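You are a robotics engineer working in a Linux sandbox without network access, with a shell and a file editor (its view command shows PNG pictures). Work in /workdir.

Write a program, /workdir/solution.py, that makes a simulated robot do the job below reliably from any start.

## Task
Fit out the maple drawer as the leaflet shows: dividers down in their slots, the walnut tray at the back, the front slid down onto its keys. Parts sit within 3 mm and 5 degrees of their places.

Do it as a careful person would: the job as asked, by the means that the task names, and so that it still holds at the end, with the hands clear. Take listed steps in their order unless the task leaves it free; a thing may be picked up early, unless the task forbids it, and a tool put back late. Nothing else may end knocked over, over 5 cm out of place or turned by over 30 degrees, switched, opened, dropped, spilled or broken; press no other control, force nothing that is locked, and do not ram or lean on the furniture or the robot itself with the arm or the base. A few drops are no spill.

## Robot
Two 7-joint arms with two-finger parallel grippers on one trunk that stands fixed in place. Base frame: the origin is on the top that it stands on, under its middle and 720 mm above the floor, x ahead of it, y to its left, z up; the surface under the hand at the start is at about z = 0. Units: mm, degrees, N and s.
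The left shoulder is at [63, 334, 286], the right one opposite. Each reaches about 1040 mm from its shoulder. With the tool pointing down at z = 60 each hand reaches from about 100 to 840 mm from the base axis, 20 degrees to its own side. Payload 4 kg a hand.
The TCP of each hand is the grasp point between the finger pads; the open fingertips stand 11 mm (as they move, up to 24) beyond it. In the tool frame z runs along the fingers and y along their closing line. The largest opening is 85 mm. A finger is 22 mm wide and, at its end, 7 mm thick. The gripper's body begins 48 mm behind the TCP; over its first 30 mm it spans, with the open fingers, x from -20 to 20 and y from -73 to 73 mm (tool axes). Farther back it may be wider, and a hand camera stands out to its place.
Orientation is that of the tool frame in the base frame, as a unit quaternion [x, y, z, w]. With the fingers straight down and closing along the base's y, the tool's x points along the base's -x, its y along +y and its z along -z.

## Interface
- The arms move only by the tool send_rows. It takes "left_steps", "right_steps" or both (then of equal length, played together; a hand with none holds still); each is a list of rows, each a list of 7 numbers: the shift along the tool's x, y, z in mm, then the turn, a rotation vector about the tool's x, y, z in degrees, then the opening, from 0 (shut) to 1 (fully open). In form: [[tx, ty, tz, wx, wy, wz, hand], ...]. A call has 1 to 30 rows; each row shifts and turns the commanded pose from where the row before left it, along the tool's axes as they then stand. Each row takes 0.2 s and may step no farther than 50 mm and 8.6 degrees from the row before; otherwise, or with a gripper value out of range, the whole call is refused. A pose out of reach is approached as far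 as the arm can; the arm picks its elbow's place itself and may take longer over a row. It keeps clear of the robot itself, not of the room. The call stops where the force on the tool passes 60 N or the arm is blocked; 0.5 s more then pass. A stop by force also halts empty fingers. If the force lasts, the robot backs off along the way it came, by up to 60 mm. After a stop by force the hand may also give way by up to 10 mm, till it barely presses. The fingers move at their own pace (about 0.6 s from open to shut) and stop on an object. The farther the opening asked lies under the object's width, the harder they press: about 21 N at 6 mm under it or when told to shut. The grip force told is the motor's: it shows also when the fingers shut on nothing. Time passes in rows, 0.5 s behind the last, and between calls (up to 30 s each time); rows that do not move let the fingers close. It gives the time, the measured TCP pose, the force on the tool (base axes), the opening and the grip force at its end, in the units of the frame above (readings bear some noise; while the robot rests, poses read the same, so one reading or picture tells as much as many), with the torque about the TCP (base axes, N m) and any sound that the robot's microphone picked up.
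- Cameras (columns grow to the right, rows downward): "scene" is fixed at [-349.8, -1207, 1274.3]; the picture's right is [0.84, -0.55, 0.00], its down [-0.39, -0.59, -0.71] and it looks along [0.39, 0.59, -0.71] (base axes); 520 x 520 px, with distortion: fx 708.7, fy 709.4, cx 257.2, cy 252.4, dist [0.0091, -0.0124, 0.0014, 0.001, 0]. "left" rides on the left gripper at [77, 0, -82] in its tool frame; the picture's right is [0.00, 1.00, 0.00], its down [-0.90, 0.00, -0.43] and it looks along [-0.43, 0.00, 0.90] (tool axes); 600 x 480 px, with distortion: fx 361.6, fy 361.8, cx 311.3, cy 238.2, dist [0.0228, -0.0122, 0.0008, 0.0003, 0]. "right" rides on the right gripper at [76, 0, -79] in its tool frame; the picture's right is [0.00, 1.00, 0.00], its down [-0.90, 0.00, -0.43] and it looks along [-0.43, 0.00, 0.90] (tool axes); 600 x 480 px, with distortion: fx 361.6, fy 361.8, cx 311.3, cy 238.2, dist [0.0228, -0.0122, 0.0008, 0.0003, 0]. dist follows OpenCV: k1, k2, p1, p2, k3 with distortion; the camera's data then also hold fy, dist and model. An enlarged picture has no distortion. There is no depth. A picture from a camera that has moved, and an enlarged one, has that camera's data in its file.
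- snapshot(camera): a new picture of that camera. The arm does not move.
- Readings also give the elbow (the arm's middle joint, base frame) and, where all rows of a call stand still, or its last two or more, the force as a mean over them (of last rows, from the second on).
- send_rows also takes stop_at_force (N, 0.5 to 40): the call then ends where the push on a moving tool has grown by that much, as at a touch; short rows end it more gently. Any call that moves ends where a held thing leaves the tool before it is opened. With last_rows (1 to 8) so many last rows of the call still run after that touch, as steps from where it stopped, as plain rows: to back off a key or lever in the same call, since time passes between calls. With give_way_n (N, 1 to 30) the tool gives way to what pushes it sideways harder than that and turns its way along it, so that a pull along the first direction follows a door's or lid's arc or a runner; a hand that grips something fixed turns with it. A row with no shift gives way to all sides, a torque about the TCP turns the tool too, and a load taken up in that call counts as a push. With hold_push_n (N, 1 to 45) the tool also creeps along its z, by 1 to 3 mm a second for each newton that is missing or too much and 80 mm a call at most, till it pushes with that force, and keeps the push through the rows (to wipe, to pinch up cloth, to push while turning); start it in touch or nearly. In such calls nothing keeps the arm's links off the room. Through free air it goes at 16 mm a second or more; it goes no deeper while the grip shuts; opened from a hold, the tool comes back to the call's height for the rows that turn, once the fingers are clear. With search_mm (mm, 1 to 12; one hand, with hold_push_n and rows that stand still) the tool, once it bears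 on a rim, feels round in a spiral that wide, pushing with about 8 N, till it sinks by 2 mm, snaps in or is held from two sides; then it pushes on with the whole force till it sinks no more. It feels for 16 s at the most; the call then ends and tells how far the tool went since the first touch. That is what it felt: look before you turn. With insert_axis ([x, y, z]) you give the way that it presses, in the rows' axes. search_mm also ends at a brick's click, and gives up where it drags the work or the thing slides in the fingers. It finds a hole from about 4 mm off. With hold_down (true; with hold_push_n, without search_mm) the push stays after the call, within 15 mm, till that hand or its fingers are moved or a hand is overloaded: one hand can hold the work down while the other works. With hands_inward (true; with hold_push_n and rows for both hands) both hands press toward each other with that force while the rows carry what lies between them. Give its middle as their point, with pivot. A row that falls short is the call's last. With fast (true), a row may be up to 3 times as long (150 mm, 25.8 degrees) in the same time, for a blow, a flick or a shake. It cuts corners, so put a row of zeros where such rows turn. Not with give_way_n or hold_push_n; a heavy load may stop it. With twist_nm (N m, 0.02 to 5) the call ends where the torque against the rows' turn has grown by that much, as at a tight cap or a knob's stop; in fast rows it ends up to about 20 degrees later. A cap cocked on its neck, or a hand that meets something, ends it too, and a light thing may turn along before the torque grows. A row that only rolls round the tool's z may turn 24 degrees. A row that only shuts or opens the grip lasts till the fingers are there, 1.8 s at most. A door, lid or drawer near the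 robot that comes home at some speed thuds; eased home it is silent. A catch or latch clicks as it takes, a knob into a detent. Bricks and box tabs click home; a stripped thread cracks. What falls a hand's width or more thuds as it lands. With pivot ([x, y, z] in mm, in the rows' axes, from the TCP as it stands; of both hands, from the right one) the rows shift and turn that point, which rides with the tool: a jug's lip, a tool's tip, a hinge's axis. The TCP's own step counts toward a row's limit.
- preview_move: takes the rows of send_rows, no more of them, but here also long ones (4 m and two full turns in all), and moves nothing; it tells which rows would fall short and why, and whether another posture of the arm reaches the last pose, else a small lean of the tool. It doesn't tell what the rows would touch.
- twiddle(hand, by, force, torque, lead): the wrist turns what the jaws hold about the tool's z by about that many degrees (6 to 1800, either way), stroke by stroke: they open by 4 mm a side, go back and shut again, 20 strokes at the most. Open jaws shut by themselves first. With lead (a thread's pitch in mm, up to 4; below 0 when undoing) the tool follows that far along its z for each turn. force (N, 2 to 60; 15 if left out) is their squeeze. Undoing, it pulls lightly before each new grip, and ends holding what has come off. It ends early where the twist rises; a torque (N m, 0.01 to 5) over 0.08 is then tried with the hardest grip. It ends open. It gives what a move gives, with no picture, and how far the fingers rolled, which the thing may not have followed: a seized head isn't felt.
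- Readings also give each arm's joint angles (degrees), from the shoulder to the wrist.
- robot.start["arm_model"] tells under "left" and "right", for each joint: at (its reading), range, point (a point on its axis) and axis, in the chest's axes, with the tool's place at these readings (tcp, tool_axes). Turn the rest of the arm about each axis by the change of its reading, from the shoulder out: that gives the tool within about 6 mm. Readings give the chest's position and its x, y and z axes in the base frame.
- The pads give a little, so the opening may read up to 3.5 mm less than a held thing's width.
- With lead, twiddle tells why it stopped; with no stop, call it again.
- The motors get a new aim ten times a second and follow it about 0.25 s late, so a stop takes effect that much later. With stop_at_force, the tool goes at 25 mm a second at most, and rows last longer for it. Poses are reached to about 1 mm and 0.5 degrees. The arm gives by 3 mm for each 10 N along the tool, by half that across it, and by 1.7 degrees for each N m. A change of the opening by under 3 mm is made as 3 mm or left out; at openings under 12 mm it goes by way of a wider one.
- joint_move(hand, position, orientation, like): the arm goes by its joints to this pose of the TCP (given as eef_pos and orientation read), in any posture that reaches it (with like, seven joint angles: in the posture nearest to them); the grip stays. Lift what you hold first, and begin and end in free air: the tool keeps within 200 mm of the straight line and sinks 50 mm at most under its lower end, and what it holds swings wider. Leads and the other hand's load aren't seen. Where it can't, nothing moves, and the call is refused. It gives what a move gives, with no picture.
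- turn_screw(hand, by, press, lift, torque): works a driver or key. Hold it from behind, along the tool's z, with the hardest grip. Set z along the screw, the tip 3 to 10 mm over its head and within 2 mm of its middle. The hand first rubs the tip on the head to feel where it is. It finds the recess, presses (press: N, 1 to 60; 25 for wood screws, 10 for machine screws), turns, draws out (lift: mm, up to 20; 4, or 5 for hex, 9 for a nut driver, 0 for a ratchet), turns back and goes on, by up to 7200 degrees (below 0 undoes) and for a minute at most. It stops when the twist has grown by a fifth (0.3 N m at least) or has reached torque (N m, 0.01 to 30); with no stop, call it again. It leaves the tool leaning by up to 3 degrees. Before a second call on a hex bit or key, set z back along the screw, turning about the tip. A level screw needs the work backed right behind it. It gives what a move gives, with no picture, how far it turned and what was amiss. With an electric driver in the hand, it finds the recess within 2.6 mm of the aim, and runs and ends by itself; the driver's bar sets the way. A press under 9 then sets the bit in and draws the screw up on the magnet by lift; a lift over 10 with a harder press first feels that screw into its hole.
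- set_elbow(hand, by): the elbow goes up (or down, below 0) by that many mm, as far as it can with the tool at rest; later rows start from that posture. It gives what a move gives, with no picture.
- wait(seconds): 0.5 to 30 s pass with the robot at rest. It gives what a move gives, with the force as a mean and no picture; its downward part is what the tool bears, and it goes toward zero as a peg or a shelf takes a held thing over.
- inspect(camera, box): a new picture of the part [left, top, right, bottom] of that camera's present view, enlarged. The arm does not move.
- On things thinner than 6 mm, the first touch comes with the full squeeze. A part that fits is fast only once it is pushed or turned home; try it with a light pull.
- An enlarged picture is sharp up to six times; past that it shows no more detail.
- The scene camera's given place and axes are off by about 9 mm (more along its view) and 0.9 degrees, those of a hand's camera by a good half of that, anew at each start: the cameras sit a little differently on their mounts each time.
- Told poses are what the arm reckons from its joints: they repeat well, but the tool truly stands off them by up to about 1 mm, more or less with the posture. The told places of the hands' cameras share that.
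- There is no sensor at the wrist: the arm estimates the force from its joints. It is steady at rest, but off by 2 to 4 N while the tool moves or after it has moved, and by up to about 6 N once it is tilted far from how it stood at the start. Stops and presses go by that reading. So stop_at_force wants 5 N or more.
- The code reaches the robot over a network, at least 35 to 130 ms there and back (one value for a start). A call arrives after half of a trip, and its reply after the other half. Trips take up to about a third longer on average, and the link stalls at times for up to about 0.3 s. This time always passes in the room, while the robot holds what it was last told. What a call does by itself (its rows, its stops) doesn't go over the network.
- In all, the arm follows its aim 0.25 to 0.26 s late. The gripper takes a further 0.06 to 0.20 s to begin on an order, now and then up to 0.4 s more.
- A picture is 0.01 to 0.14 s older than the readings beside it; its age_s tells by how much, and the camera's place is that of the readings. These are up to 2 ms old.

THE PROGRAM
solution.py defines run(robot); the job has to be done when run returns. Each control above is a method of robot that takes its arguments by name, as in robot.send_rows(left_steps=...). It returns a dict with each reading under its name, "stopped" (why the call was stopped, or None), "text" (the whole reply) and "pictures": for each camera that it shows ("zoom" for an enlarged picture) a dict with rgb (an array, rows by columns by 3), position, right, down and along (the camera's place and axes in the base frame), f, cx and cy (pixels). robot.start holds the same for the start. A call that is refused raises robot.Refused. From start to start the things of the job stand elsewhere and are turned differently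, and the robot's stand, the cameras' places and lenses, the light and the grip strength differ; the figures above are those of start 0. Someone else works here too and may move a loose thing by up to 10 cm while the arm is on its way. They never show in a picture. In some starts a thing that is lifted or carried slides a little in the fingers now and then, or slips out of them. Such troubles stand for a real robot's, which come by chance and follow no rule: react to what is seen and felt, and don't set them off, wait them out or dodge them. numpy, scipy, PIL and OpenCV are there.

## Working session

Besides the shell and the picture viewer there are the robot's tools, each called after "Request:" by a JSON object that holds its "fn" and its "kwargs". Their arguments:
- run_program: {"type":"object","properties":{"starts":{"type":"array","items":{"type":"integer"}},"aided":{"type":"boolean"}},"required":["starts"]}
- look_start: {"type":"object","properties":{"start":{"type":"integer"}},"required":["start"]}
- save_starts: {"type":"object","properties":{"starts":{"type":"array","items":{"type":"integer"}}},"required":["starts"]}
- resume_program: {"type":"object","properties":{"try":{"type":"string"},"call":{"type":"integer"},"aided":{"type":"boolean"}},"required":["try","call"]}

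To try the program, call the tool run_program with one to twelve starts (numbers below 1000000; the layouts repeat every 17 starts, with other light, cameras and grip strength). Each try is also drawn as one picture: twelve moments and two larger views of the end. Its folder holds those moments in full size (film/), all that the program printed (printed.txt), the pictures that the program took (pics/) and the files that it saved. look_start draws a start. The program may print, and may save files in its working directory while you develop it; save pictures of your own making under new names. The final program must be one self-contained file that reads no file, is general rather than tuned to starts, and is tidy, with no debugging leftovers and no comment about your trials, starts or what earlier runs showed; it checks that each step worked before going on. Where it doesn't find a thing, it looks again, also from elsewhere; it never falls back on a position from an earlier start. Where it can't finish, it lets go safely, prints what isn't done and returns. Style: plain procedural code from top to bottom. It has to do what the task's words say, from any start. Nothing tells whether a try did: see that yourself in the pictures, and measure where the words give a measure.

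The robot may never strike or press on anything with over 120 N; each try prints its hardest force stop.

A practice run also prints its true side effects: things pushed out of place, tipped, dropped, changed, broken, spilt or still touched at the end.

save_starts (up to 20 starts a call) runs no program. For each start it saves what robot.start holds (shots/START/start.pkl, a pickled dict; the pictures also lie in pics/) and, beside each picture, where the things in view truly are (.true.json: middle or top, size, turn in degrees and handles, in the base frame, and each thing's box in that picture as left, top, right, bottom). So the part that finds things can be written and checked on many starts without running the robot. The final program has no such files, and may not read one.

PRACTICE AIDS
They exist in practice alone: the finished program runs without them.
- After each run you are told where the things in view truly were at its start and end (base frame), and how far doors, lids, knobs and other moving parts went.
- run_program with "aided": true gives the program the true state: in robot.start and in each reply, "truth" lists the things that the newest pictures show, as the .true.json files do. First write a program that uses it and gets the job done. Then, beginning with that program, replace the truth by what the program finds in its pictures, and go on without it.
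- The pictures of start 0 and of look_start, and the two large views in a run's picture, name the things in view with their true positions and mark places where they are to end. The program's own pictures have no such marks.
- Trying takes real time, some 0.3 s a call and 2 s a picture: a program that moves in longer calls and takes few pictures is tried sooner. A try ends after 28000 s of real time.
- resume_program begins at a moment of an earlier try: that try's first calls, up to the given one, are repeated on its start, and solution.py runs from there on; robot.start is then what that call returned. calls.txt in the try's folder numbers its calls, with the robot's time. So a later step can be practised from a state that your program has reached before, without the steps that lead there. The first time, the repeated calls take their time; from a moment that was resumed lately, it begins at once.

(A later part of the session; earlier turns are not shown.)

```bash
                + sum(max(0, wrist[0] - 480) for wrist in wrists) / 5
                + 20 * max(first[2, 2], second[2, 2]) + abs(place[2, 0]) * thing.shape.size[0] / 10)

    turns = Rotation.random(2500, random_state=0).as_matrix()
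    place = min((frame(turn, [370, 0, 220]) @ centre for turn in turns), key=effort)
    log('hold out', effort(place), numbers(place)) #dev
    travel(job, giver, place @ inv(thing.pose))
    if not holding(job, giver, thing):
        return
    views = [look(job, giver), look(job, taker, middle_of(thing))]
    refit(job, views, thing, (4, 4, 4, 15, 5, 5), (4, 4, 4, 15, 8, 8))
    plan = choose_grip(job, [taker], thing, parent, seats)
    width = thing.width
    if plan and pick(job, thing, plan):
        let_go(job, giver, thing, width + 12)
        park(job, giver)
        holding(job, taker, thing)
    else:
        park(job, taker)
        set_fingers(job, giver, 0)
        holding(job, giver, thing)
E
cat > src/f_job.py <<'E'


# ---------------------------------------------------------------- the job

# How far above its seat a part meets the mouth of a slot, a notch or a key.
MOUTHS = {'long': (77,), 'cross': (77, 20), 'middle': (40, 20), 'side': (77, 40, 20),
          'tray': (37,), 'slat': (28,), 'front': (71,)}
# The front is let go before the inner finger meets the box, and pushed the rest of the way.
STOP_SHORT = {'front': 14}
FRONT_SEAT = shift(0, -133, 20)


def drag_box(job, way):
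    """Take the box by the wall that faces against the way, and slide it along the table."""
    box = job.box
    hand = free_hand(job, box.pose[:3, 3] - 150 * way / norm(way))
    walls = [shift(0, -119), shift(144, 0, rz=90), shift(0, 119, rz=180), shift(-144, 0, rz=270)]
    others = obstacles(job)
    poses = [box.pose @ wall @ shift(along, 0, tip(12) - 16, rz=turn) @ DOWN
             for wall in walls for along in (0, -40, 40) for turn in (0, 180)]
    grip = min(poses, key=lambda pose: strain(hand, pose) + abs(posture(hand, pose).turn) / 50
               + norm(np.cross(pose[:3, 3] - box.pose[:3, 3], way / norm(way))) / 10
               + 20 * max(0, 2 - clearance(carry(pose, gripper_outline(26)), others + [LEAFLET])))
    hand.opening = 26
    travel(job, hand, shift(z=110) @ grip)
    if still_there(job, [look(job, hand)], box):
        move(job, hand, shift(z=25) @ grip)
        if move(job, hand, grip, stop_at_force=12):
            set_fingers(job, hand, 0)
            move(job, hand, shift(*way) @ grip, 3, 2, stop_at_force=25)
            box.pose = shift(*(measured(job, hand) - grip)[:2, 3]) @ box.pose
        let_go(job, hand, box, 26)
    travel(job, hand, within_reach(hand, view_pose(box.pose[:3, 3], bearing(hand, box.pose[:3, 3]) + 180, 340)))
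    if not still_there(job, [look(job, hand)], box):
        find_box(job, hand)


def make_room(job):
    """Slide the box a little if the hand would not fit between it and a rack, or the front not before it."""
    box = job.box
    waiting = [t for t in job.things if t.parent is None and not t.lost and t is not box]
    racked = [t for t in waiting if t.shape.size[1] == 6 and abs(t.pose[2, 3] - 6 - t.shape.size[2]) < 3 and t.pose[2, 2] > 0.99]
    fingers = [carry(t.pose @ shift(z=tip(6) - 14) @ DOWN, gripper_outline(15)[:-60]) for t in racked]
    fingers = np.vstack(fingers + [[(0, 0, 999)]])
    front = carry(box.pose @ FRONT_SEAT, [(x, y, -100) for x in np.linspace(-155, 155, 32) for y in (-13, 8)])
    walls = carry(box.pose, block_shape([((-150, -131, -80), (150, 125, -70))], 10).points)
    solids = [(t.shape.blocks, t.pose) for t in waiting] + job.racks + [LEAFLET]

    def shortfall(way):
        rooms = (clearance(fingers - way, [(box.shape.blocks, box.pose)]), clearance(front + way, job.racks))
        return sum(max(0, 2.5 - room) for room in rooms) + max(0, -clearance(walls + way, solids)) / 3

    if shortfall(np.zeros(3)) > 1:
        ways = [length * np.array([np.cos(a), np.sin(a), 0]) for length in range(4, 45, 4) for a in np.radians(range(0, 360, 30))]
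        way = min(ways, key=lambda way: norm(way) + 20 * shortfall(way))
        log('room', shortfall(np.zeros(3)), way, shortfall(way)) #dev
        if shortfall(way) < shortfall(np.zeros(3)) - 1:
            drag_box(job, way * (1 + 3 / norm(way)))


def measure_slide(job, hand, thing):
    """Let the other hand's camera tell whether the part has slid or tipped in the fingers."""
    box, place = job.box, place_of(thing)
    view = look(job, hand.other, (middle_of(thing) + box.pose[:3, 3]) / 2)
    others = obstacles(job, box)
    seen, _ = settle([view], box.shape, box.pose, (3, 3, 3, 0, 0, 0), others)
    seen = refine([view], box.shape, seen, (2, 2, 3, 0.05, 0.05, 0.1), others, box.pose)
    log('observer off', seen[:3, 3] - box.pose[:3, 3]) #dev
    view.eye = shift(*(box.pose - seen)[:3, 3]) @ view.eye
    others = obstacles(job, thing)
    tipping = 8 if thing.kind == 'tray' else 0.5
    pose, score = settle([view], thing.shape, place, (4, 1, 12, tipping, 10, 0.3), others, 4000)
    pose = refine([view], thing.shape, pose, (2, 1, 10, tipping, 8, 0.3), others, place)
    slide = numbers(inv(place) @ pose)
    log('SLIDE', round(score, 2), slide); show(view, [(thing.shape, pose, others)], 'obs') #dev
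    slide *= np.abs(slide) > [1.5, 99, 1.2, 0.7 if thing.kind == 'tray' else 99, 0.4, 99]
    if score > GOOD_SCORE - 0.07:
        put(thing, place @ shift(*slide))


def line_up(job, hand, thing, parent):
    """See in one picture how the part sits in the hand and where the box stands. Tells whether that is found."""
    views = [look(job, hand)]
    true_held(job, views[-1], thing) #dev
    refit(job, views, thing, (1, 1, 0, 0, 0, 0.5), (0.5, 1, 0.1, 0.02, 0.05, 0.5))
    if not still_there(job, views, job.box):
        return False
    if parent is not job.box:
        refit(job, views, parent, (3, 5, 1, 0, 0, 1), (3, 5, 0.5, 0.1, 0.1, 1))
    return True


def sway(thing, row, size):
    """A small to and fro of the part: sideways, lengthwise and round its upright."""
    side, along, twist = np.sin(2 * np.pi * row / np.array([8, 10, 13])) * size
    if thing.kind == 'front':
        return shift(1.5 * along, 1.2 * min(size, 1.7) + 0.5 * side)
    return shift(0.9 * along, side, rz=np.degrees(0.6 * twist / (thing.shape.size[0] / 2)))


def lower(job, hand, thing, goal):
    """Let a part down, swaying all the while and slowly at each mouth. Gives the height left above its seat."""
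    mouths, end = MOUTHS[thing.kind], STOP_SHORT.get(thing.kind, -1.5)
    height = mouths[0] + 4
    for size in (1.2, 1.7, 2.2):
        heights = [height]
        while heights[-1] > end:
            slow = any(-4 < heights[-1] - mouth < 4 for mouth in mouths) or (size > 1.2 and len(heights) < 20)
            heights.append(max(end, heights[-1] - (0.33 if slow else 1.5)))
        poses = [goal @ shift(z=z) @ sway(thing, row, size * min(1, (z - end) / 6)) @ inv(thing.pose)
                 for row, z in enumerate(heights + [end] * 2)]
        follow(job, hand, poses, stop_at_force=12)
        height = (inv(goal) @ measured(job, hand) @ thing.pose)[2, 3]
        log('LOWERED', size, numbers(inv(goal) @ measured(job, hand) @ thing.pose), told(job, hand, 'ft_force')) #dev
        if height < end + 4.5 or told(job, hand, 'opening') < 2.5:
            break
    return height - end


def insert(job, hand, thing, parent, seats):
    """Carry a part over its seat, line it up and let it down. Gives the seat where it was let go, if it was."""
    entry, aside = MOUTHS[thing.kind][0], -6 * (thing.kind == 'front')
    seat = min(seats, key=lambda seat: seat_cost(job, hand, thing, inv(thing.pose), thing.width, parent, seat))

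    def over(height, y=aside):
        return place_of(parent) @ seat @ shift(0, y, height) @ inv(thing.pose)

    hover = 110 + thing.shape.size[2] - (place_of(parent) @ seat)[2, 3]
    travel(job, hand, over(hover))
    if not holding(job, hand, thing) or not line_up(job, hand, thing, parent):
        return None
    measure_slide(job, hand, thing)
    move(job, hand, over(hover))
    move(job, hand, over(entry + 7), 5, 2, stop_at_force=12)
    if not holding(job, hand, thing) or not line_up(job, hand, thing, parent):
        return None
    left = lower(job, hand, thing, place_of(parent) @ seat)
    if not holding(job, hand, thing):
        return None
    if left < 11:
        let_go(job, hand, thing, thing.width + 7)
        return seat
    move(job, hand, over(hover, 0), 5, stop_at_force=25)
    holding(job, hand, thing)
    return None


def push_home(job, hand, place):
    """Push a part down with the shut fingertips on the middle of its top."""
    set_fingers(job, hand, 0)
    pose = easiest(hand, [place @ shift(z=tip(0), rz=turn) @ DOWN for turn in (0, 180)] )
    pose = min([place @ shift(z=tip(0), rz=turn) @ DOWN for turn in (0, 180)], key=lambda pose: norm(pose - hand.pose))
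    move(job, hand, shift(z=25) @ pose)
    move(job, hand, shift(z=-6) @ pose, 3, 2, stop_at_force=18)
    log('pushed', numbers(inv(pose) @ measured(job, hand)), told(job, hand, 'ft_force')) #dev
    move(job, hand, shift(z=40) @ pose, 15)


def look_at_seat(job, hand, thing, parent, seat):
    """Look at a part that was let go from both sides; it is lost if it doesn't show near its seat."""
    thing.pose, views = place_of(parent) @ seat, []
    above = shift(z=75) @ hand.pose
    for side in (-60, 60):
        move(job, hand, within_reach(hand, above @ shift(y=side)), rest=2)
        views.append(look(job, hand))
    still_there(job, views, job.box)
    if parent is not job.box:
        refit(job, views, parent, (2, 2, 1, 0, 0, 0.5), (3, 3, 0.7, 0.2, 0.2, 1))
    thing.pose = place_of(parent) @ seat
    thing.lost = refit(job, views, thing, (1, 1, 4, 0, 3, 0.5), (1, 1, 5, 0.5, 3, 0.5)) < GOOD_SCORE


def seat_taken(thing, parent, seats):
    """The seat that a part is in, if any. A part that is the same both ways may be turned round."""
    corners = corners_of(thing.shape.blocks)
    for seat, flip in product(seats, flips(thing.shape)[:4 if thing.kind == 'slat' else 1]):
        gaps = np.abs(carry(inv(place_of(parent) @ seat) @ thing.pose @ flip, corners) - corners).max(0)
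        if (gaps < ([2.8, 3, 2.2] if thing.kind == 'tray' else [2.5, 2.5, 2.2])).all():
            return seat
    return None


def fit_part(job, thing, parent, seats):
    """Bring a part into one of the seats, whatever befalls it on the way."""
    job.failed = []
    for _ in range(30):
        hand = next((hand for hand in job.hands if thing.parent is hand), None)
        if job.box.lost:
            find_box(job, hand or free_hand(job, job.box.pose[:3, 3]))
            make_room(job)
        elif thing.lost:
            search(job, thing)
        elif hand is None:
            seat = seat_taken(thing, parent, seats)
            if seat is not None:
                thing.parent, thing.pose, thing.seated = parent, seat, True
                return
            plan = choose_grip(job, job.hands, thing, parent, seats)
            if plan is None:
                raise RuntimeError(f'a {thing.kind} part lies where the fingers have no room')
            park(job, plan.hand.other)
            thing.lost = not (pick(job, thing, plan) and lift(job, plan.hand, thing))
            tried(job, thing) #dev
        elif min(seat_cost(job, hand, thing, inv(thing.pose), thing.width, parent, seat) for seat in seats) > 60 or not by_top(thing):
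            hand_over(job, thing, parent, seats)
        else:
            park(job, hand.other)
            seat = insert(job, hand, thing, parent, seats)
            if seat is not None:
                if thing.kind in STOP_SHORT:
                    push_home(job, hand, place_of(parent) @ seat)
                look_at_seat(job, hand, thing, parent, seat)
    raise RuntimeError(f'a {thing.kind} part does not go into its place')


def by_top(thing):
    """Whether a part is held by its faces, from its top and near its middle."""
    grip = inv(thing.pose)
    return abs(grip[1, 1]) > 0.9 and grip[2, 2] < -0.4 and abs(carry(grip, [0, 0, 20])[0]) < min(48, thing.shape.size[0] / 4 + 6)


def both_ways(seat):
    return [seat, seat @ HALF_TURN]


# The leaflet's steps: the part, what it goes into, and the seats that it may take.
STEPS = ([('long', 'box', [shift(x, 0, -37, rz=90)]) for x in (-46, 46)]
         + [('cross', 'box', both_ways(shift(0, y, -37))) for y in (64, 12)]
         + [('middle', 'box', both_ways(shift(0, -70, -37)))]
         + [('side', 'box', [shift(92.3, -40, -37), shift(-92.3, -40, -37, rz=180)])] * 2
         + [('tray', 'box', both_ways(shift(0, 59.8, -4)))]
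         + [('slat', 'tray', [seat for x in (-65.8, 0, 65.8) for seat in both_ways(shift(x, rz=90))])] * 3
         + [('front', 'box', [FRONT_SEAT])])


def assemble(job):
    for kind, into, seats in STEPS[sum(t.seated for t in job.things):]:
        log('=====', kind); checkpoint(job) #dev
        thing = next(t for t in job.things if t.kind == kind and not t.seated)
        parent = next(t for t in job.things if t.kind == into)
        taken = [t.pose[:3, 3] for t in job.things if t.parent is parent]
        make_room(job)
        fit_part(job, thing, parent, [seat for seat in seats if all(norm(seat[:3, 3] - spot) > 20 for spot in taken)])


def run(robot):
    left, right = new_hand('left', 1), new_hand('right', -1)
    left.other, right.other = right, left
    job = SimpleNamespace(robot=robot, reply=robot.start, hands=[left, right], things=[], racks=[], failed=[])
    job.box = new_thing(job, 'box', shift(350, 0, 85), lost=True)
    for hand in job.hands:
        hand.pose = measured(job, hand)
    job = resumed(job) #dev
    try:
        if not job.racks: #dev
         take_stock(job)
        assemble(job)
    except (RuntimeError, robot.Refused) as trouble:
        print('Not done:', trouble)
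        log(traceback.format_exc()) #dev
    for hand in job.hands:
        park(job, hand)
E
rm src/e_job.py
cat > dev/wrap.py <<'E'


# ======== development wrapper (not part of the final program)
import os, pickle, traceback, time, base64, zlib
np.set_printoptions(precision=2, suppress=True, linewidth=220, legacy='1.25')
DEV = SimpleNamespace(n=0, calls=[], job=None, file=None, notes=[], points={}, drop=False, rng=np.random.default_rng(globals().get('SEED', 0)), dropped=[])
def log(*a):
    if DEV.file is None: DEV.file = open('log.txt', 'w')
    print(f'[{DEV.n}]', *[round(float(x), 2) if isinstance(x, (float, np.floating)) else x for x in a], file=DEV.file, flush=True)
def _bare(job): return SimpleNamespace(**{k: v for k, v in vars(job).items() if k not in ('robot', 'reply')})
def checkpoint(job): DEV.points[DEV.n] = pickle.dumps(_bare(job))
def resumed(job):
    if 'STATE' in globals():
        old = pickle.loads(zlib.decompress(base64.b64decode(STATE))); old.robot = job.robot; DEV.n = STATE_CALL
        for t in old.things: t.shape = SHAPES[t.kind]
        old.reply = job.robot.wait(seconds=0.5); job = old
    DEV.job = job
    if 'prepare' in globals(): prepare(job)
    return job
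def note(view, hand): view.n = DEV.n; view.mount = hand.mount
def show(view, items, tag='', sc=1.5):
    im = np.clip(view.image**2-8, 0, 255).astype(np.uint8)[:, :, ::-1]
    im = cv2.resize(im, None, fx=sc, fy=sc, interpolation=cv2.INTER_CUBIC)
    for shape, pose, *o in items:
        pts, _ = in_sight(view, shape, pose, o[0] if o else ())
        for u in pixels(view, carry(inv(view.eye)@pose, pts)):
            cv2.circle(im, tuple(int(round(v*16)) for v in (u+.5)*sc-.5), 14, (255, 0, 0), -1, cv2.LINE_AA, 4)
    cv2.putText(im, f'{view.n} {tag}', (5, 25), 0, .8, (0, 0, 255), 2)
    cv2.imwrite(f'fit{view.n:03d}{tag}.jpg', im)
def _true(kind, near, back=1):
    ts = [t for c in DEV.calls[-back:] if isinstance(c[2], dict) for t in c[2].get('truth', []) if kind in t['name']]
    return min(ts, key=lambda t: norm(np.array(t['centre'])-near)) if ts else None
def _mid(thing, P):
    b = thing.shape.blocks.reshape(-1, 3); return carry(P, (b.min(0)+b.max(0))/2)
def true_held(job, view, thing):
    P = place_of(thing); mid = _mid(thing, P); t = _true(thing.kind, mid)
    if t:
        d = (np.array(t['centre'])-mid)@P[:3, :3]
        log('TRUE' + ('SLIP' if norm(d) > 3 or t['tilt'] > 1 else ''), d.round(1), 'tilt', t['tilt'])
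def searched(job, views, thing, spot, pose, score):
    mid = _mid(thing, pose); ts = {tuple(t['centre']): t for c in DEV.calls[-9:] if isinstance(c[2], dict) for t in c[2].get('truth', []) if thing.kind in t['name']}
    known = [middle_of(t) for t in job.things if t.kind == thing.kind and t is not thing]
    ts = [t for c, t in ts.items() if all(norm(np.array(c)-k) > 5 for k in known)]
    if ts: log('LIES', ts[0]['centre'], ts[0]['yaw'], 'tilt', ts[0]['tilt'], 'found', mid.round(), 'tilt', round(np.degrees(np.arccos(pose[2, 2]))), 'OK' if norm(mid-ts[0]['centre']) < 3.5 else 'WRONG')
    slim = [(v.n, v.eye, v.blockers) for v in views]
    DEV.notes.append(('search', slim, thing.kind, spot, pose, score, ts, pickle.dumps(_bare(job))))
    show(views[1], [(thing.shape, pose, obstacles(job))], 'search')
def tried(job, thing):
    if thing.kind in globals().get('DROPS', ()) and not thing.lost and not any(thing is t for t in DEV.dropped):
        DEV.drop = True; DEV.dropped.append(thing)
def _slim(r):
    r = dict(r)
    if r.get('pictures'): r['pictures'] = {k: {a: (cv2.imencode('.png', b)[1] if a == 'rgb' else b) for a, b in p.items()} for k, p in r['pictures'].items()}
    return r
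class _Spy:
    def __init__(s, robot):
        s._r = robot; s.start = robot.start; s.Refused = robot.Refused; DEV.calls.append(('start', {}, _slim(robot.start)))
    def __getattr__(s, name):
        def call(**kw):
            if name == 'send_rows' and DEV.drop:
                key = next(k for k in kw if k.endswith('_steps')); rows = [list(r) for r in kw[key]]
                if rows[0][6] == 0 and len(rows) > 8:
                    DEV.drop = False; k = int(DEV.rng.integers(3, len(rows)-3)); rows = rows[:k+5]
                    for r in rows[k:k+3]: r[6] = 0.6
                    rows += [[0]*7]*2
                    r = dict(call(**{key: rows[:30]})); r['stopped'] = 'forced drop'
                    if r[key[:-5]+'opening'] > 2: r = dict(call(**{key: [[0]*7]*2})); r['stopped'] = 'forced drop'
                    return r
            DEV.n += 1
            try: r = getattr(s._r, name)(**kw)
            except s.Refused as e:
                log('REFUSED', name, e); DEV.calls.append((name, kw, str(e))); raise
            DEV.calls.append((name, kw, dict(_slim(r), n=DEV.n)))
            if r.get('heard'): log('SOUND', r['heard'])
            return r
        return call
_run = run
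def run(robot):
    t0 = time.time()
    try: _run(_Spy(robot))
    except Exception:
        log(traceback.format_exc()); print(traceback.format_exc()[-300:])
    log('END', round(time.time()-t0), 's real')
    pickle.dump(DEV.calls, open('calls.pkl', 'wb')); pickle.dump((DEV.notes, DEV.points), open('notes.pkl', 'wb'))
E
cat > dev/build.py <<'E'
# usage: build.py [final] [extra.py] [NAME=python-expr] [resume=runs/xxx:call]
import sys,glob,pickle,base64,zlib
src=''.join(open(f).read() for f in sorted(glob.glob('/workdir/src/[a-z]_*.py')))
if 'final' in sys.argv:
    src=''.join(l for l in src.splitlines(True) if not l.rstrip().endswith('#dev')).replace('         take_stock','        take_stock')
else:
    for a in sys.argv[1:]:
        if a.startswith('resume='):
            d,n=a[7:].split(':'); pts=pickle.load(open(d+'/notes.pkl','rb'))[1]
            if int(n) not in pts: sys.exit(f'checkpoints: {sorted(pts)}')
            src+=f'\nSTATE={base64.b64encode(zlib.compress(pts[int(n)]))!r}\nSTATE_CALL={n}\n'
        elif '=' in a: src+='\n'+a+'\n'
        else: src+='\n'+open(a).read()
    src+=open('/workdir/dev/wrap.py').read()
compile(src,'solution.py','exec')
open('/workdir/solution.py','w').write(src); print(len(src.splitlines()),'lines')
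E
sed -i "/pose = easiest(hand, \[place @ shift(z=tip(0)/d" src/f_job.py
python3 dev/build.py; python3 -m pyflakes solution.py 2>&1 | head
```

```text
1356 lines
python3.13: No module named pyflakes
```

```bash
cd /workdir; ls; ls src dev runs | head -80; wc -l src/*.py dev/*.py solution.py
```

```text
dev
pics
runs
shots
solution.py
src
start0
dev:
build.py
data.py
fit0.py
lib0.py
lib1.py
mont.py
wrap.py

runs:
002_start1
003_start4
004_start4
005_start4
006_start4
007_start4
008_start0
008_start1
008_start10
008_start11
008_start12
008_start2
008_start3
008_start5
008_start6
008_start7
008_start8
008_start9
009_start13
009_start14
009_start15
009_start16
009_start17
009_start18
009_start26
009_start4
010_start4
011_start14
011_start9
012_start20
012_start22
012_start9

src:
a_geometry.py
b_vision.py
c_motion.py
d_finding.py
e_taking.py
f_job.py
   160 src/a_geometry.py
   270 src/b_vision.py
   221 src/c_motion.py
   184 src/d_finding.py
   176 src/e_taking.py
   261 src/f_job.py
    16 dev/build.py
    38 dev/data.py
    87 dev/fit0.py
    54 dev/lib0.py
    63 dev/lib1.py
    11 dev/mont.py
    84 dev/wrap.py
  1356 solution.py
  2981 total
```

```bash
cd /workdir; cat src/a_geometry.py src/b_vision.py
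```

```text
"""Fit out the maple drawer: dividers, tray, slats and front. Units: mm, degrees, N.

Poses are 4 x 4 matrices in the base frame. Every part has its origin in the middle
of its top and its x along its length; the keys of the box are on its -y side.
"""
from itertools import product
from types import SimpleNamespace

import cv2
import numpy as np
from numpy.linalg import inv, norm
from scipy import fft
from scipy.optimize import least_squares
from scipy.spatial.transform import Rotation


# ---------------------------------------------------------------- poses

def frame(turn, place):
    pose = np.eye(4)
    pose[:3, :3] = turn
    pose[:3, 3] = place
    return pose


def shift(x=0.0, y=0.0, z=0.0, rx=0.0, ry=0.0, rz=0.0):
    """The pose made of a shift and a rotation vector."""
    return frame(Rotation.from_rotvec([rx, ry, rz], degrees=True).as_matrix(), [x, y, z])


def numbers(pose):
    """The shift and the rotation vector of a pose."""
    return np.r_[pose[:3, 3], Rotation.from_matrix(pose[:3, :3]).as_rotvec(degrees=True)]


def carry(pose, points):
    return np.asarray(points, float) @ pose[:3, :3].T + pose[:3, 3]


def wrap(angle):
    return (angle + 180) % 360 - 180


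def yaw_of(pose):
    return np.degrees(np.arctan2(-pose[0, 1], pose[1, 1]))


def level(pose, z=None):
    """The same place and heading, without any tilt."""
    return shift(pose[0, 3], pose[1, 3], pose[2, 3] if z is None else z, rz=yaw_of(pose))


HALF_TURN = shift(rz=180)
DOWN = shift(ry=180)
MOUNT = shift(76.8, 0, -81, ry=-25.5) @ shift(rz=90)


# ---------------------------------------------------------------- the parts of the kit

def make_shape(lines, blocks, step, size=None):
    """A shape is points along its edges, their directions, the blocks that it fills and its size."""
    points, ways = [], []
    for start, end in np.array(lines, float):
        count = max(2, round(norm(end - start) / step))
        points.append(start + np.outer((np.arange(count) + 0.5) / count, end - start))
        ways.append(np.tile((end - start) / norm(end - start), (count, 1)))
    return SimpleNamespace(points=np.vstack(points), ways=np.vstack(ways), blocks=np.array(blocks, float),
                           size=np.array(size, float))


def corners_of(blocks):
    return np.array([corner for block in blocks for corner in product(*np.transpose(block))], float)


def block_shape(blocks, step):
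    """The twelve edges of each block."""
    lines = [(corners[a], corners[a + bit]) for corners in corners_of(blocks).reshape(-1, 8, 3)
             for bit in (1, 2, 4) for a in range(8) if not a & bit]
    return make_shape(lines, blocks, step)


def stretches(half, cuts, margin):
    """What is left of -half..half between the 7 mm wide cuts."""
    ends = [-half + margin] + [c + s * (3.5 + margin) for c in cuts for s in (-1, 1)] + [half - margin]
    return list(zip(ends[::2], ends[1::2]))


def tub_shape(length, width, height, wall, floor, slots_x, slots_y):
    """An open box with upright slots in its walls."""
    lines, blocks = [], []
    for along, across, slots, order in ((length / 2, width / 2, slots_x, [0, 1, 2]),
                                        (width / 2, length / 2, slots_y, [1, 0, 2])):
        for side in (-1, 1):
            outer, inner, low = side * across, side * (across - wall), floor - height
            found = [((2 - along, outer, 0), (along - 2, outer, 0))]
            for a, b in stretches(along - wall, slots, 1.5):
                found += [((a, inner, z), (b, inner, z)) for z in (0, low)]
            for edge in [c + s for c in slots for s in (-3.5, 3.5)]:
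                found.append(((edge, inner, -2), (edge, inner, low + 3)))
            lines += [np.array(line)[:, order] for line in found]
            blocks.append(np.sort(np.array([(-along, inner, -height), (along, outer, 0)])[:, order], 0))
    blocks.append(((-length / 2, -width / 2, -height), (length / 2, width / 2, floor - height)))
    return make_shape(lines, blocks, 6, (length, width, height))


def plate_shape(length, height, notches_up=(), notches_down=(), tabs=()):
    """A 6 mm board with chamfered corners, notches, and tabs at the ends named."""
    half, lines = length / 2, []
    for y in (-3, 3):
        lines += [((a, y, 0), (b, y, 0)) for a, b in stretches(half, notches_up, 2.5)]
        lines += [((a, y, -height), (b, y, -height))
                  for a, b in stretches(half - 6 * bool(tabs), notches_down, 3)]
        for cuts, top in ((notches_up, -2), (notches_down, -20)):
            lines += [((c + s, y, top), (c + s, y, top - 17)) for c in cuts for s in (-3.5, 3.5)]
        for end in (-1, 1):
            foot = end * (half - 6.5 * (end in tabs))
            lines += [((end * half, y, -2), (end * half, y, 1 - height / 2)),
                      ((foot, y, -1 - height / 2), (foot, y, 2 - height))]
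    for x, inward in [(-half, 2), (half, -2)] + [(c + 3.5 * s, 2 * s) for c in notches_up for s in (-1, 1)]:
        lines += [((x, -2, -2), (x, 2, -2)), ((x + inward, -2, 0), (x + inward, 2, 0))]
    return make_shape(lines, [((-half, -3, -height), (half, 3, 0))], 4, (length, 6, height))


def front_shape():
    """The drawer front: the bevel, the frame and the knob are on its -y side, the grooves in its back."""
    lines = [((-153, y, z), (153, y, z)) for y in (-8, 8) for z in (0, -105)]
    lines += [((x, y, -2), (x, y, -103)) for x in (-155, 155) for y in (-8, 8)]
    lines += [((x, -6, 0), (x, 6, 0)) for x in (-155, 155)]
    lines += [((-149, -12, z), (149, -12, z)) for z in (-4, -101)]
    lines += [((x, -12, -6), (x, -12, -99)) for x in (-151, 151)]
    lines += [((c + s, 8, -37), (c + s, 8, -101)) for c in (-90, 90) for s in (-4.8, 4.8)]
    rim = [(11 * np.cos(a), -30, 11 * np.sin(a) - 52.5) for a in np.radians(range(0, 361, 30))]
    blocks = [((-155, -8, -105), (155, 8, 0)), ((-151, -12, -101), (151, 0, -4)), ((-8, -32, -60), (8, -12, -45))]
    return make_shape(lines + list(zip(rim, rim[1:])), blocks, 6, (310, 16, 105))


def group_shape(members):
    """Several shapes as one; members are (shape, pose) without any turn."""
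    return SimpleNamespace(points=np.vstack([s.points + p[:3, 3] for s, p in members]),
                           ways=np.vstack([s.ways for s, p in members]),
                           blocks=np.vstack([s.blocks + p[:3, 3] for s, p in members]))


SHAPES = {
    'box': tub_shape(300, 250, 85, 12, 8, (-46, 46), (-40, 12, 64)),
    'tray': tub_shape(273, 104, 33, 8, 5, (-65.8, 0, 65.8), ()),
    'long': plate_shape(233, 40, notches_up=(-70, -40, 12, 64)),
    'cross': plate_shape(283, 40, notches_down=(-46, 46)),
    'middle': plate_shape(98, 40, tabs=(-1, 1)),
    'side': plate_shape(98, 40, tabs=(-1,)),
    'slat': plate_shape(95, 28),
    'front': front_shape(),
}

# What each rack holds, slot by slot, about the middle of the dividers' tops.
RACKS = [
    [(kind, shift(y=45 * k - 67.5)) for k, kind in enumerate(['long', 'cross'] * 2)],
    [(kind, shift(y=43 * k - 107.5, z=-12 * (kind == 'slat')))
     for k, kind in enumerate(['side', 'middle', 'side'] + ['slat'] * 3)],
]


# ---------------------------------------------------------------- seeing

def make_view(picture):
    """A picture without distortion, with the told pose of the hand that took it."""
    lens = np.array([[picture['f'], 0, picture['cx']],
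                     [0, picture.get('fy', picture['f']), picture['cy']], [0, 0, 1]])
    image = np.sqrt(picture['rgb'].astype(np.float32) + 8)
    if picture.get('dist') is not None:
        maps = cv2.initUndistortRectifyMap(lens, np.array(picture['dist'], float), None, lens,
                                           image.shape[1::-1], cv2.CV_32FC1)
        image = cv2.remap(image, *maps, cv2.INTER_CUBIC, borderMode=cv2.BORDER_REPLICATE)
    axes = Rotation.from_matrix(np.stack([picture[k] for k in ('right', 'down', 'along')], 1))
    eye = frame(axes.as_matrix(), picture['position'])
    return SimpleNamespace(image=image, lens=lens, eye=eye, hand=eye @ inv(MOUNT), blockers=[],
                           field=edge_field(image, 0.8))


def edge_field(image, blur):
    """For each pixel, how clear an edge it lies on, times (cos, sin) of twice its direction."""
    image = cv2.GaussianBlur(image, (0, 0), blur)
    gx, gy = cv2.Sobel(image, cv2.CV_32F, 1, 0), cv2.Sobel(image, cv2.CV_32F, 0, 1)
    field = np.dstack([(gx * gx - gy * gy).sum(2), (2 * gx * gy).sum(2)])
    power = norm(field, axis=2)
    floor = 6 * np.median(power[power > 0]) + 0.5 * cv2.GaussianBlur(power, (0, 0), 2.5)
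    return field / (power + floor)[..., None]


def pixels(view, seen):
    """Where points, given in the camera's frame, lie in its picture."""
    depth = np.maximum(seen[..., 2:], 1)
    return seen[..., :2] / depth * view.lens.diagonal()[:2] + view.lens[:2, 2]


def behind(blocks, eye, points):
    """Which points the blocks hide from the eye; all in the blocks' frame."""
    ray = eye - points
    ray[np.abs(ray) < 1e-9] = 1e-9
    low = (blocks[:, None, 0] + 0.2 - points) / ray
    high = (blocks[:, None, 1] - 0.2 - points) / ray
    enter, leave = np.minimum(low, high).max(2), np.maximum(low, high).min(2)
    return ((leave > np.maximum(enter, 0)) & (enter < 1)).any(0)


def in_sight(view, shape, pose, others):
    """The shape's edge points and directions that the view can show."""
    seen = carry(inv(view.eye) @ pose, shape.points)
    spot = pixels(view, seen)
    good = (seen[:, 2] > 20) & (spot > 6).all(1) & (spot < np.array(view.image.shape[1::-1]) - 7).all(1)
    for blocks, place in [(shape.blocks, pose)] + view.blockers + list(others):
        good &= ~behind(blocks, (inv(place) @ view.eye)[:3, 3], carry(inv(place) @ pose, shape.points))
    slant = norm(np.cross(seen, shape.ways @ (inv(view.eye) @ pose)[:3, :3].T), axis=1) / norm(seen, axis=1)
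    good &= slant > 0.2
    return shape.points[good], shape.ways[good]


def projected(view, poses, points, ways):
    """Pixels of edge points for each of several poses, and the edges' unit normals there."""
    poses = (inv(view.eye) @ poses).astype(np.float32)
    turns = poses[:, :3, :3].transpose(0, 2, 1)
    seen = points.astype(np.float32) @ turns + poses[:, None, :3, 3]
    way = ways.astype(np.float32) @ turns
    run = way[..., :2] * seen[..., 2:] - seen[..., :2] * way[..., 2:]
    run /= np.sqrt((run * run).sum(2, keepdims=True)) + 1e-6
    return pixels(view, seen), run[..., ::-1] * np.float32([-1, 1])


def agreement(sights, poses):
    """For each pose, how well the edge points in sight lie on edges of the pictures (up to 1)."""
    total, count = np.zeros(len(poses)), 0
    for view, points, ways in sights:
        if len(points):
            spot, normal = projected(view, poses, points, ways)
            field = cv2.remap(view.field, spot.astype(np.float32), None, cv2.INTER_LINEAR)
            nx, ny = normal[..., 0], normal[..., 1]
            total += (field[..., 0] * (nx * nx - ny * ny) + field[..., 1] * 2 * nx * ny).sum(1)
            count += len(points)
    return total / (count + 5)


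def settle(views, shape, pose, spread, others=(), tries=600):
    """The best of many poses within about the spread (six numbers) of a guess, and its score."""
    chance = np.random.default_rng(0)
    best, width, score = np.zeros((1, 6)), np.array(spread, float), 0.0
    for _ in range(5):
        sights = [(view, *in_sight(view, shape, pose @ shift(*best[0]), others)) for view in views]
        thin = 1 + sum(len(sight[1]) for sight in sights) // 400
        sights = [(view, points[::thin], ways[::thin]) for view, points, ways in sights]
        steps = np.vstack([best, best[chance.integers(len(best), size=tries)]
                           + chance.uniform(-1, 1, (tries, 6)) * width])
        poses = np.tile(np.eye(4), (len(steps), 1, 1))
        poses[:, :3, :3] = Rotation.from_rotvec(steps[:, 3:], degrees=True).as_matrix()
        poses[:, :3, 3] = steps[:, :3]
        scores = agreement(sights, pose @ poses)
        best, score = steps[np.argsort(-scores)[:8]], scores.max()
        width *= 0.45
        tries = max(200, tries // 2)
    return pose @ shift(*best[0]), score


def nearest_edges(view, spot, normal, reach):
    """How far along each normal the clearest edge within reach lies, and whether there is one."""
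    steps = np.arange(-reach - 1.5, reach + 1.6, 0.5)
    line = spot[:, None] + steps[:, None] * normal[:, None]
    along = (normal[:, ::-1] * [1, -1])[:, None]
    profile = sum(cv2.remap(view.image, (line + k * along).astype(np.float32), None, cv2.INTER_CUBIC)
                  for k in (-2, -1, 0, 1, 2)) / 5
    slope = norm(profile[:, 2:] - profile[:, :-2], axis=2)
    left, middle, right = slope[:, :-2], slope[:, 1:-1], slope[:, 2:]
    steps = steps[2:-2]
    peaks = middle * (middle >= left) * (middle > right) * np.exp(-(steps / reach) ** 2)
    pick = np.arange(len(spot)), peaks.argmax(1)
    bend = np.minimum(left[pick] - 2 * middle[pick] + right[pick], -1e-6)
    return steps[pick[1]] + 0.25 * (left - right)[pick] / bend, peaks[pick] > 0.2


def refine(views, shape, pose, doubt, others=(), guess=None):
    """Lay the shape's edges on those of the pictures. doubt says how far the pose may leave the guess."""
    guess = pose if guess is None else guess
    weight = 1 / np.maximum(doubt, 1e-3) ** 2
    nudges = np.array([np.eye(4)] + [shift(*row) for row in 0.2 * np.eye(6)])
    for reach in (3, 2, 1.5, 1.5):
        slopes, misses = [np.zeros((0, 6))], [np.zeros(0)]
        for view in views:
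            points, ways = in_sight(view, shape, pose, others)
            if len(points):
                spot, normal = projected(view, pose @ nudges, points, ways)
                zoom = max(1.0, view.lens[0, 0] / 700)
                miss, found = nearest_edges(view, spot[0], normal[0], reach * zoom)
                slopes.append(((spot[1:] - spot[0]) * normal[0]).sum(2).T[found] / 0.2 / zoom)
                misses.append(miss[found] / zoom)
        slope, miss = np.vstack(slopes), np.concatenate(misses)
        step, away = np.zeros(6), numbers(inv(guess) @ pose)
        for _ in range(6):
            trust = 1 / (0.4 ** 2 + (miss - slope @ step) ** 2 * (3 / reach) ** 2)
            step = np.linalg.solve((slope.T * trust) @ slope + np.diag(weight),
                                   (slope.T * trust) @ miss - weight * away)
        pose = pose @ shift(*step)
    return pose


def score_of(views, shape, pose, others=()):
    return agreement([(view, *in_sight(view, shape, pose, others)) for view in views], pose[None])[0]


def candidates(view, shape, height, count):
    """Level poses at which the outline of the shape's top shows best, anywhere in the picture."""
    cell, size = 2.5, 400
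    eye, look = view.eye[:3, 3], view.eye[:3, :3] @ [0, -0.15, 1]
    corner = (eye + look * (height - eye[2]) / look[2])[:2] - cell * size / 2
    plane = np.array([[cell, 0, corner[0]], [0, cell, corner[1]], [0, 0, height], [0, 0, 1]])
    warp = view.lens @ (inv(view.eye) @ plane)[:3]
    flags = cv2.INTER_LINEAR | cv2.WARP_INVERSE_MAP
    flat = cv2.warpPerspective(cv2.GaussianBlur(view.image, (0, 0), 0.6), warp, (size, size), flags=flags)
    field = edge_field(flat, 0.7) * cv2.erode((flat[..., 0] > 0).astype(np.uint8), np.ones((7, 7)))[..., None]
    spectrum = fft.fft2(field[..., 0] + np.complex64(1j) * field[..., 1])
    top = (shape.points[:, 2] > -13) & (shape.ways[:, 2] == 0)
    points = (shape.points[top, 0] + 1j * shape.points[top, 1]) / cell
    normals = -(shape.ways[top, 0] + 1j * shape.ways[top, 1]) ** 2
    best, heading = np.zeros((size, size), np.float32), np.zeros((size, size))
    for yaw in np.arange(0, 180, 1.5):
        turn = np.exp(1j * np.radians(yaw))
        spots = np.round(points * turn)
        stamp = np.zeros((size, size), np.complex64)
        np.add.at(stamp, (spots.imag.astype(int), spots.real.astype(int)), normals * turn ** 2)
        score = fft.ifft2(spectrum * fft.fft2(stamp).conj()).real
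        heading[score > best] = yaw
        best = np.maximum(best, score)
    rows, columns = np.nonzero(best == cv2.dilate(best, np.ones((5, 5))))
    order = np.argsort(-best[rows, columns])[:count]
    return [shift(*(corner + cell * np.array([columns[k], rows[k]])), height, rz=heading[rows[k], columns[k]])
            for k in order]


def clearance(points, others):
    """The least distance of the points from the blocks; below zero inside one."""
    least = 99.0
    for blocks, place in others:
        local = carry(inv(place), points)
        out = np.maximum(blocks[:, None, 0] - local, local - blocks[:, None, 1])
        least = min(least, (norm(np.maximum(out, 0), axis=2) + np.minimum(out.max(2), 0)).min())
    return least


def locate(views, shape, height, others=(), spread=(5, 5, 1, 0, 0, 1.5), count=8):
    """Look for an upright thing all over the pictures, where nothing else stands: its best pose and score."""
    found = [(np.eye(4), 0.0)]
    for view in views:
        free = [pose for pose in candidates(view, shape, height, 5 * count)
                if clearance(carry(pose, shape.points), others) > -2]
        found += [settle([view], shape, pose @ turn, spread, others, 300)
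                  for pose in free[:count] for turn in (np.eye(4), HALF_TURN)]
    return max(found, key=lambda entry: entry[1])


def without_known(view, others):
    """The view with the edges of known things wiped out."""
    keep = np.ones(view.image.shape[:2], np.uint8)
    for blocks, place in others:
        points, _ = in_sight(view, block_shape(blocks, 1.5), place, others)
        keep[tuple(np.round(pixels(view, carry(inv(view.eye) @ place, points))).astype(int).T[::-1])] = 0
    keep = cv2.erode(keep, np.ones((3, 3)))
    return SimpleNamespace(**{**vars(view), 'field': view.field * keep[..., None], 'keep': keep})


def edges_in_space(views, spot, count):
    """Straight edges near a spot that the views agree on, as pairs of ends, the best first."""
    heights, shares = np.arange(0, 150, 2.0), np.linspace(0.05, 0.95, 7, dtype=np.float32)[:, None]
    found = []
    for view in views:
        eye = view.eye[:3, 3]
        for ends in cv2.createLineSegmentDetector().detect(np.uint8(15 * view.image.mean(2)))[0].reshape(-1, 2, 2):
            rays = np.c_[ends, [1, 1]] @ inv(view.lens).T @ view.eye[:3, :3].T
            trace = np.clip(ends[0] + shares * (ends[1] - ends[0]), 0, np.array(view.keep.shape[::-1]) - 1).astype(int)
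            if norm(ends[1] - ends[0]) < 18 or rays[:, 2].max() > -0.3 or view.keep[trace[:, 1], trace[:, 0]].mean() < 0.5:
                continue
            places = eye + rays[:, None] * ((heights - eye[2]) / rays[:, 2:])[..., None]
            if norm(places.mean((0, 1))[:2] - spot[:2]) > 240:
                continue
            total = 0
            for other in views:
                if other is not view:
                    first, last = pixels(other, carry(inv(other.eye), places)).astype(np.float32)
                    run = (last - first[:, None]).reshape(-1, 1, 2)
                    field = cv2.remap(other.field, np.repeat(first, len(last), 0)[:, None] + shares * run,
                                      None, cv2.INTER_LINEAR).mean(1)
                    dx, dy = run[:, 0].T
                    total += (field[:, 0] * (dy * dy - dx * dx) - field[:, 1] * 2 * dx * dy) / (dx * dx + dy * dy + 1)
            low, high = divmod(total.argmax(), len(heights))
            found.append((total.max() * norm(ends[1] - ends[0]) ** 0.3, places[0, low], places[1, high]))
    edges = []
    for _, start, end in sorted(found, key=lambda entry: -entry[0]):
        if len(edges) < count and all(norm(np.cross([start - a, end - a], b - a), axis=1).max() > 1.5 * norm(b - a)
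                                      for a, b in edges):
            edges.append((start, end))
    return edges


def flips(shape):
    """The four ways in which a part fills the same space."""
    middle = shift(z=-shape.size[2] / 2)
    return [middle @ turn @ inv(middle) for turn in (np.eye(4), HALF_TURN, DOWN, DOWN @ HALF_TURN)]


def locate_anyhow(views, shape, spot, others, solids):
    """Look for a part that may lie in any way, by trying it along each unknown edge: its pose and score."""
    length, width, height = shape.size
    bare = [without_known(view, others) for view in views]
    hull = block_shape([((-length / 2, -width / 2, -height), (length / 2, width / 2, 0))], length / 11)
    sights = [(view, hull.points, hull.ways) for view in bare]
    rolls = np.array([shift(rx=roll) @ shift(y=side * width / 2) for roll in range(0, 360, 3) for side in (-1, 1)])
    guesses = []
    for start, end in edges_in_space(bare, spot, 40):
        way = (end - start) / norm(end - start)
        line = frame(Rotation.align_vectors([way], [[1, 0, 0]])[0].as_matrix(), (start + end) / 2)
        play = abs(length - norm(end - start)) / 2
        poses = np.vstack([line @ shift(x) @ rolls for x in np.linspace(-play, play, 3 + min(8, int(play / 4)))])
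        scores = agreement(sights, poses)
        for k in np.argsort(-scores)[:12]:
            if clearance(carry(poses[k], hull.points), solids) > -5:
                guesses.append((scores[k], poses[k]))
                break
    found = [settle(bare, shape, pose, (8, 1.5, 1.5, 4, 1.5, 1.5), others, 400)
             for _, pose in sorted(guesses, key=lambda entry: -entry[0])[:10]]
    found = [settle(bare, shape, pose @ flip, (5, 1, 1, 3, 0.7, 0.7), others, 400)
             for pose, _ in sorted(found, key=lambda entry: -entry[1])[:3] for flip in flips(shape)]
    found = [entry for entry in found if clearance(carry(entry[0], hull.points), solids) > -3]
    pose, score = max(found + [(np.eye(4), 0.0)], key=lambda entry: entry[1])
    return refine(views, shape, pose, (2, 2, 2, 3, 2, 2), others), score
```

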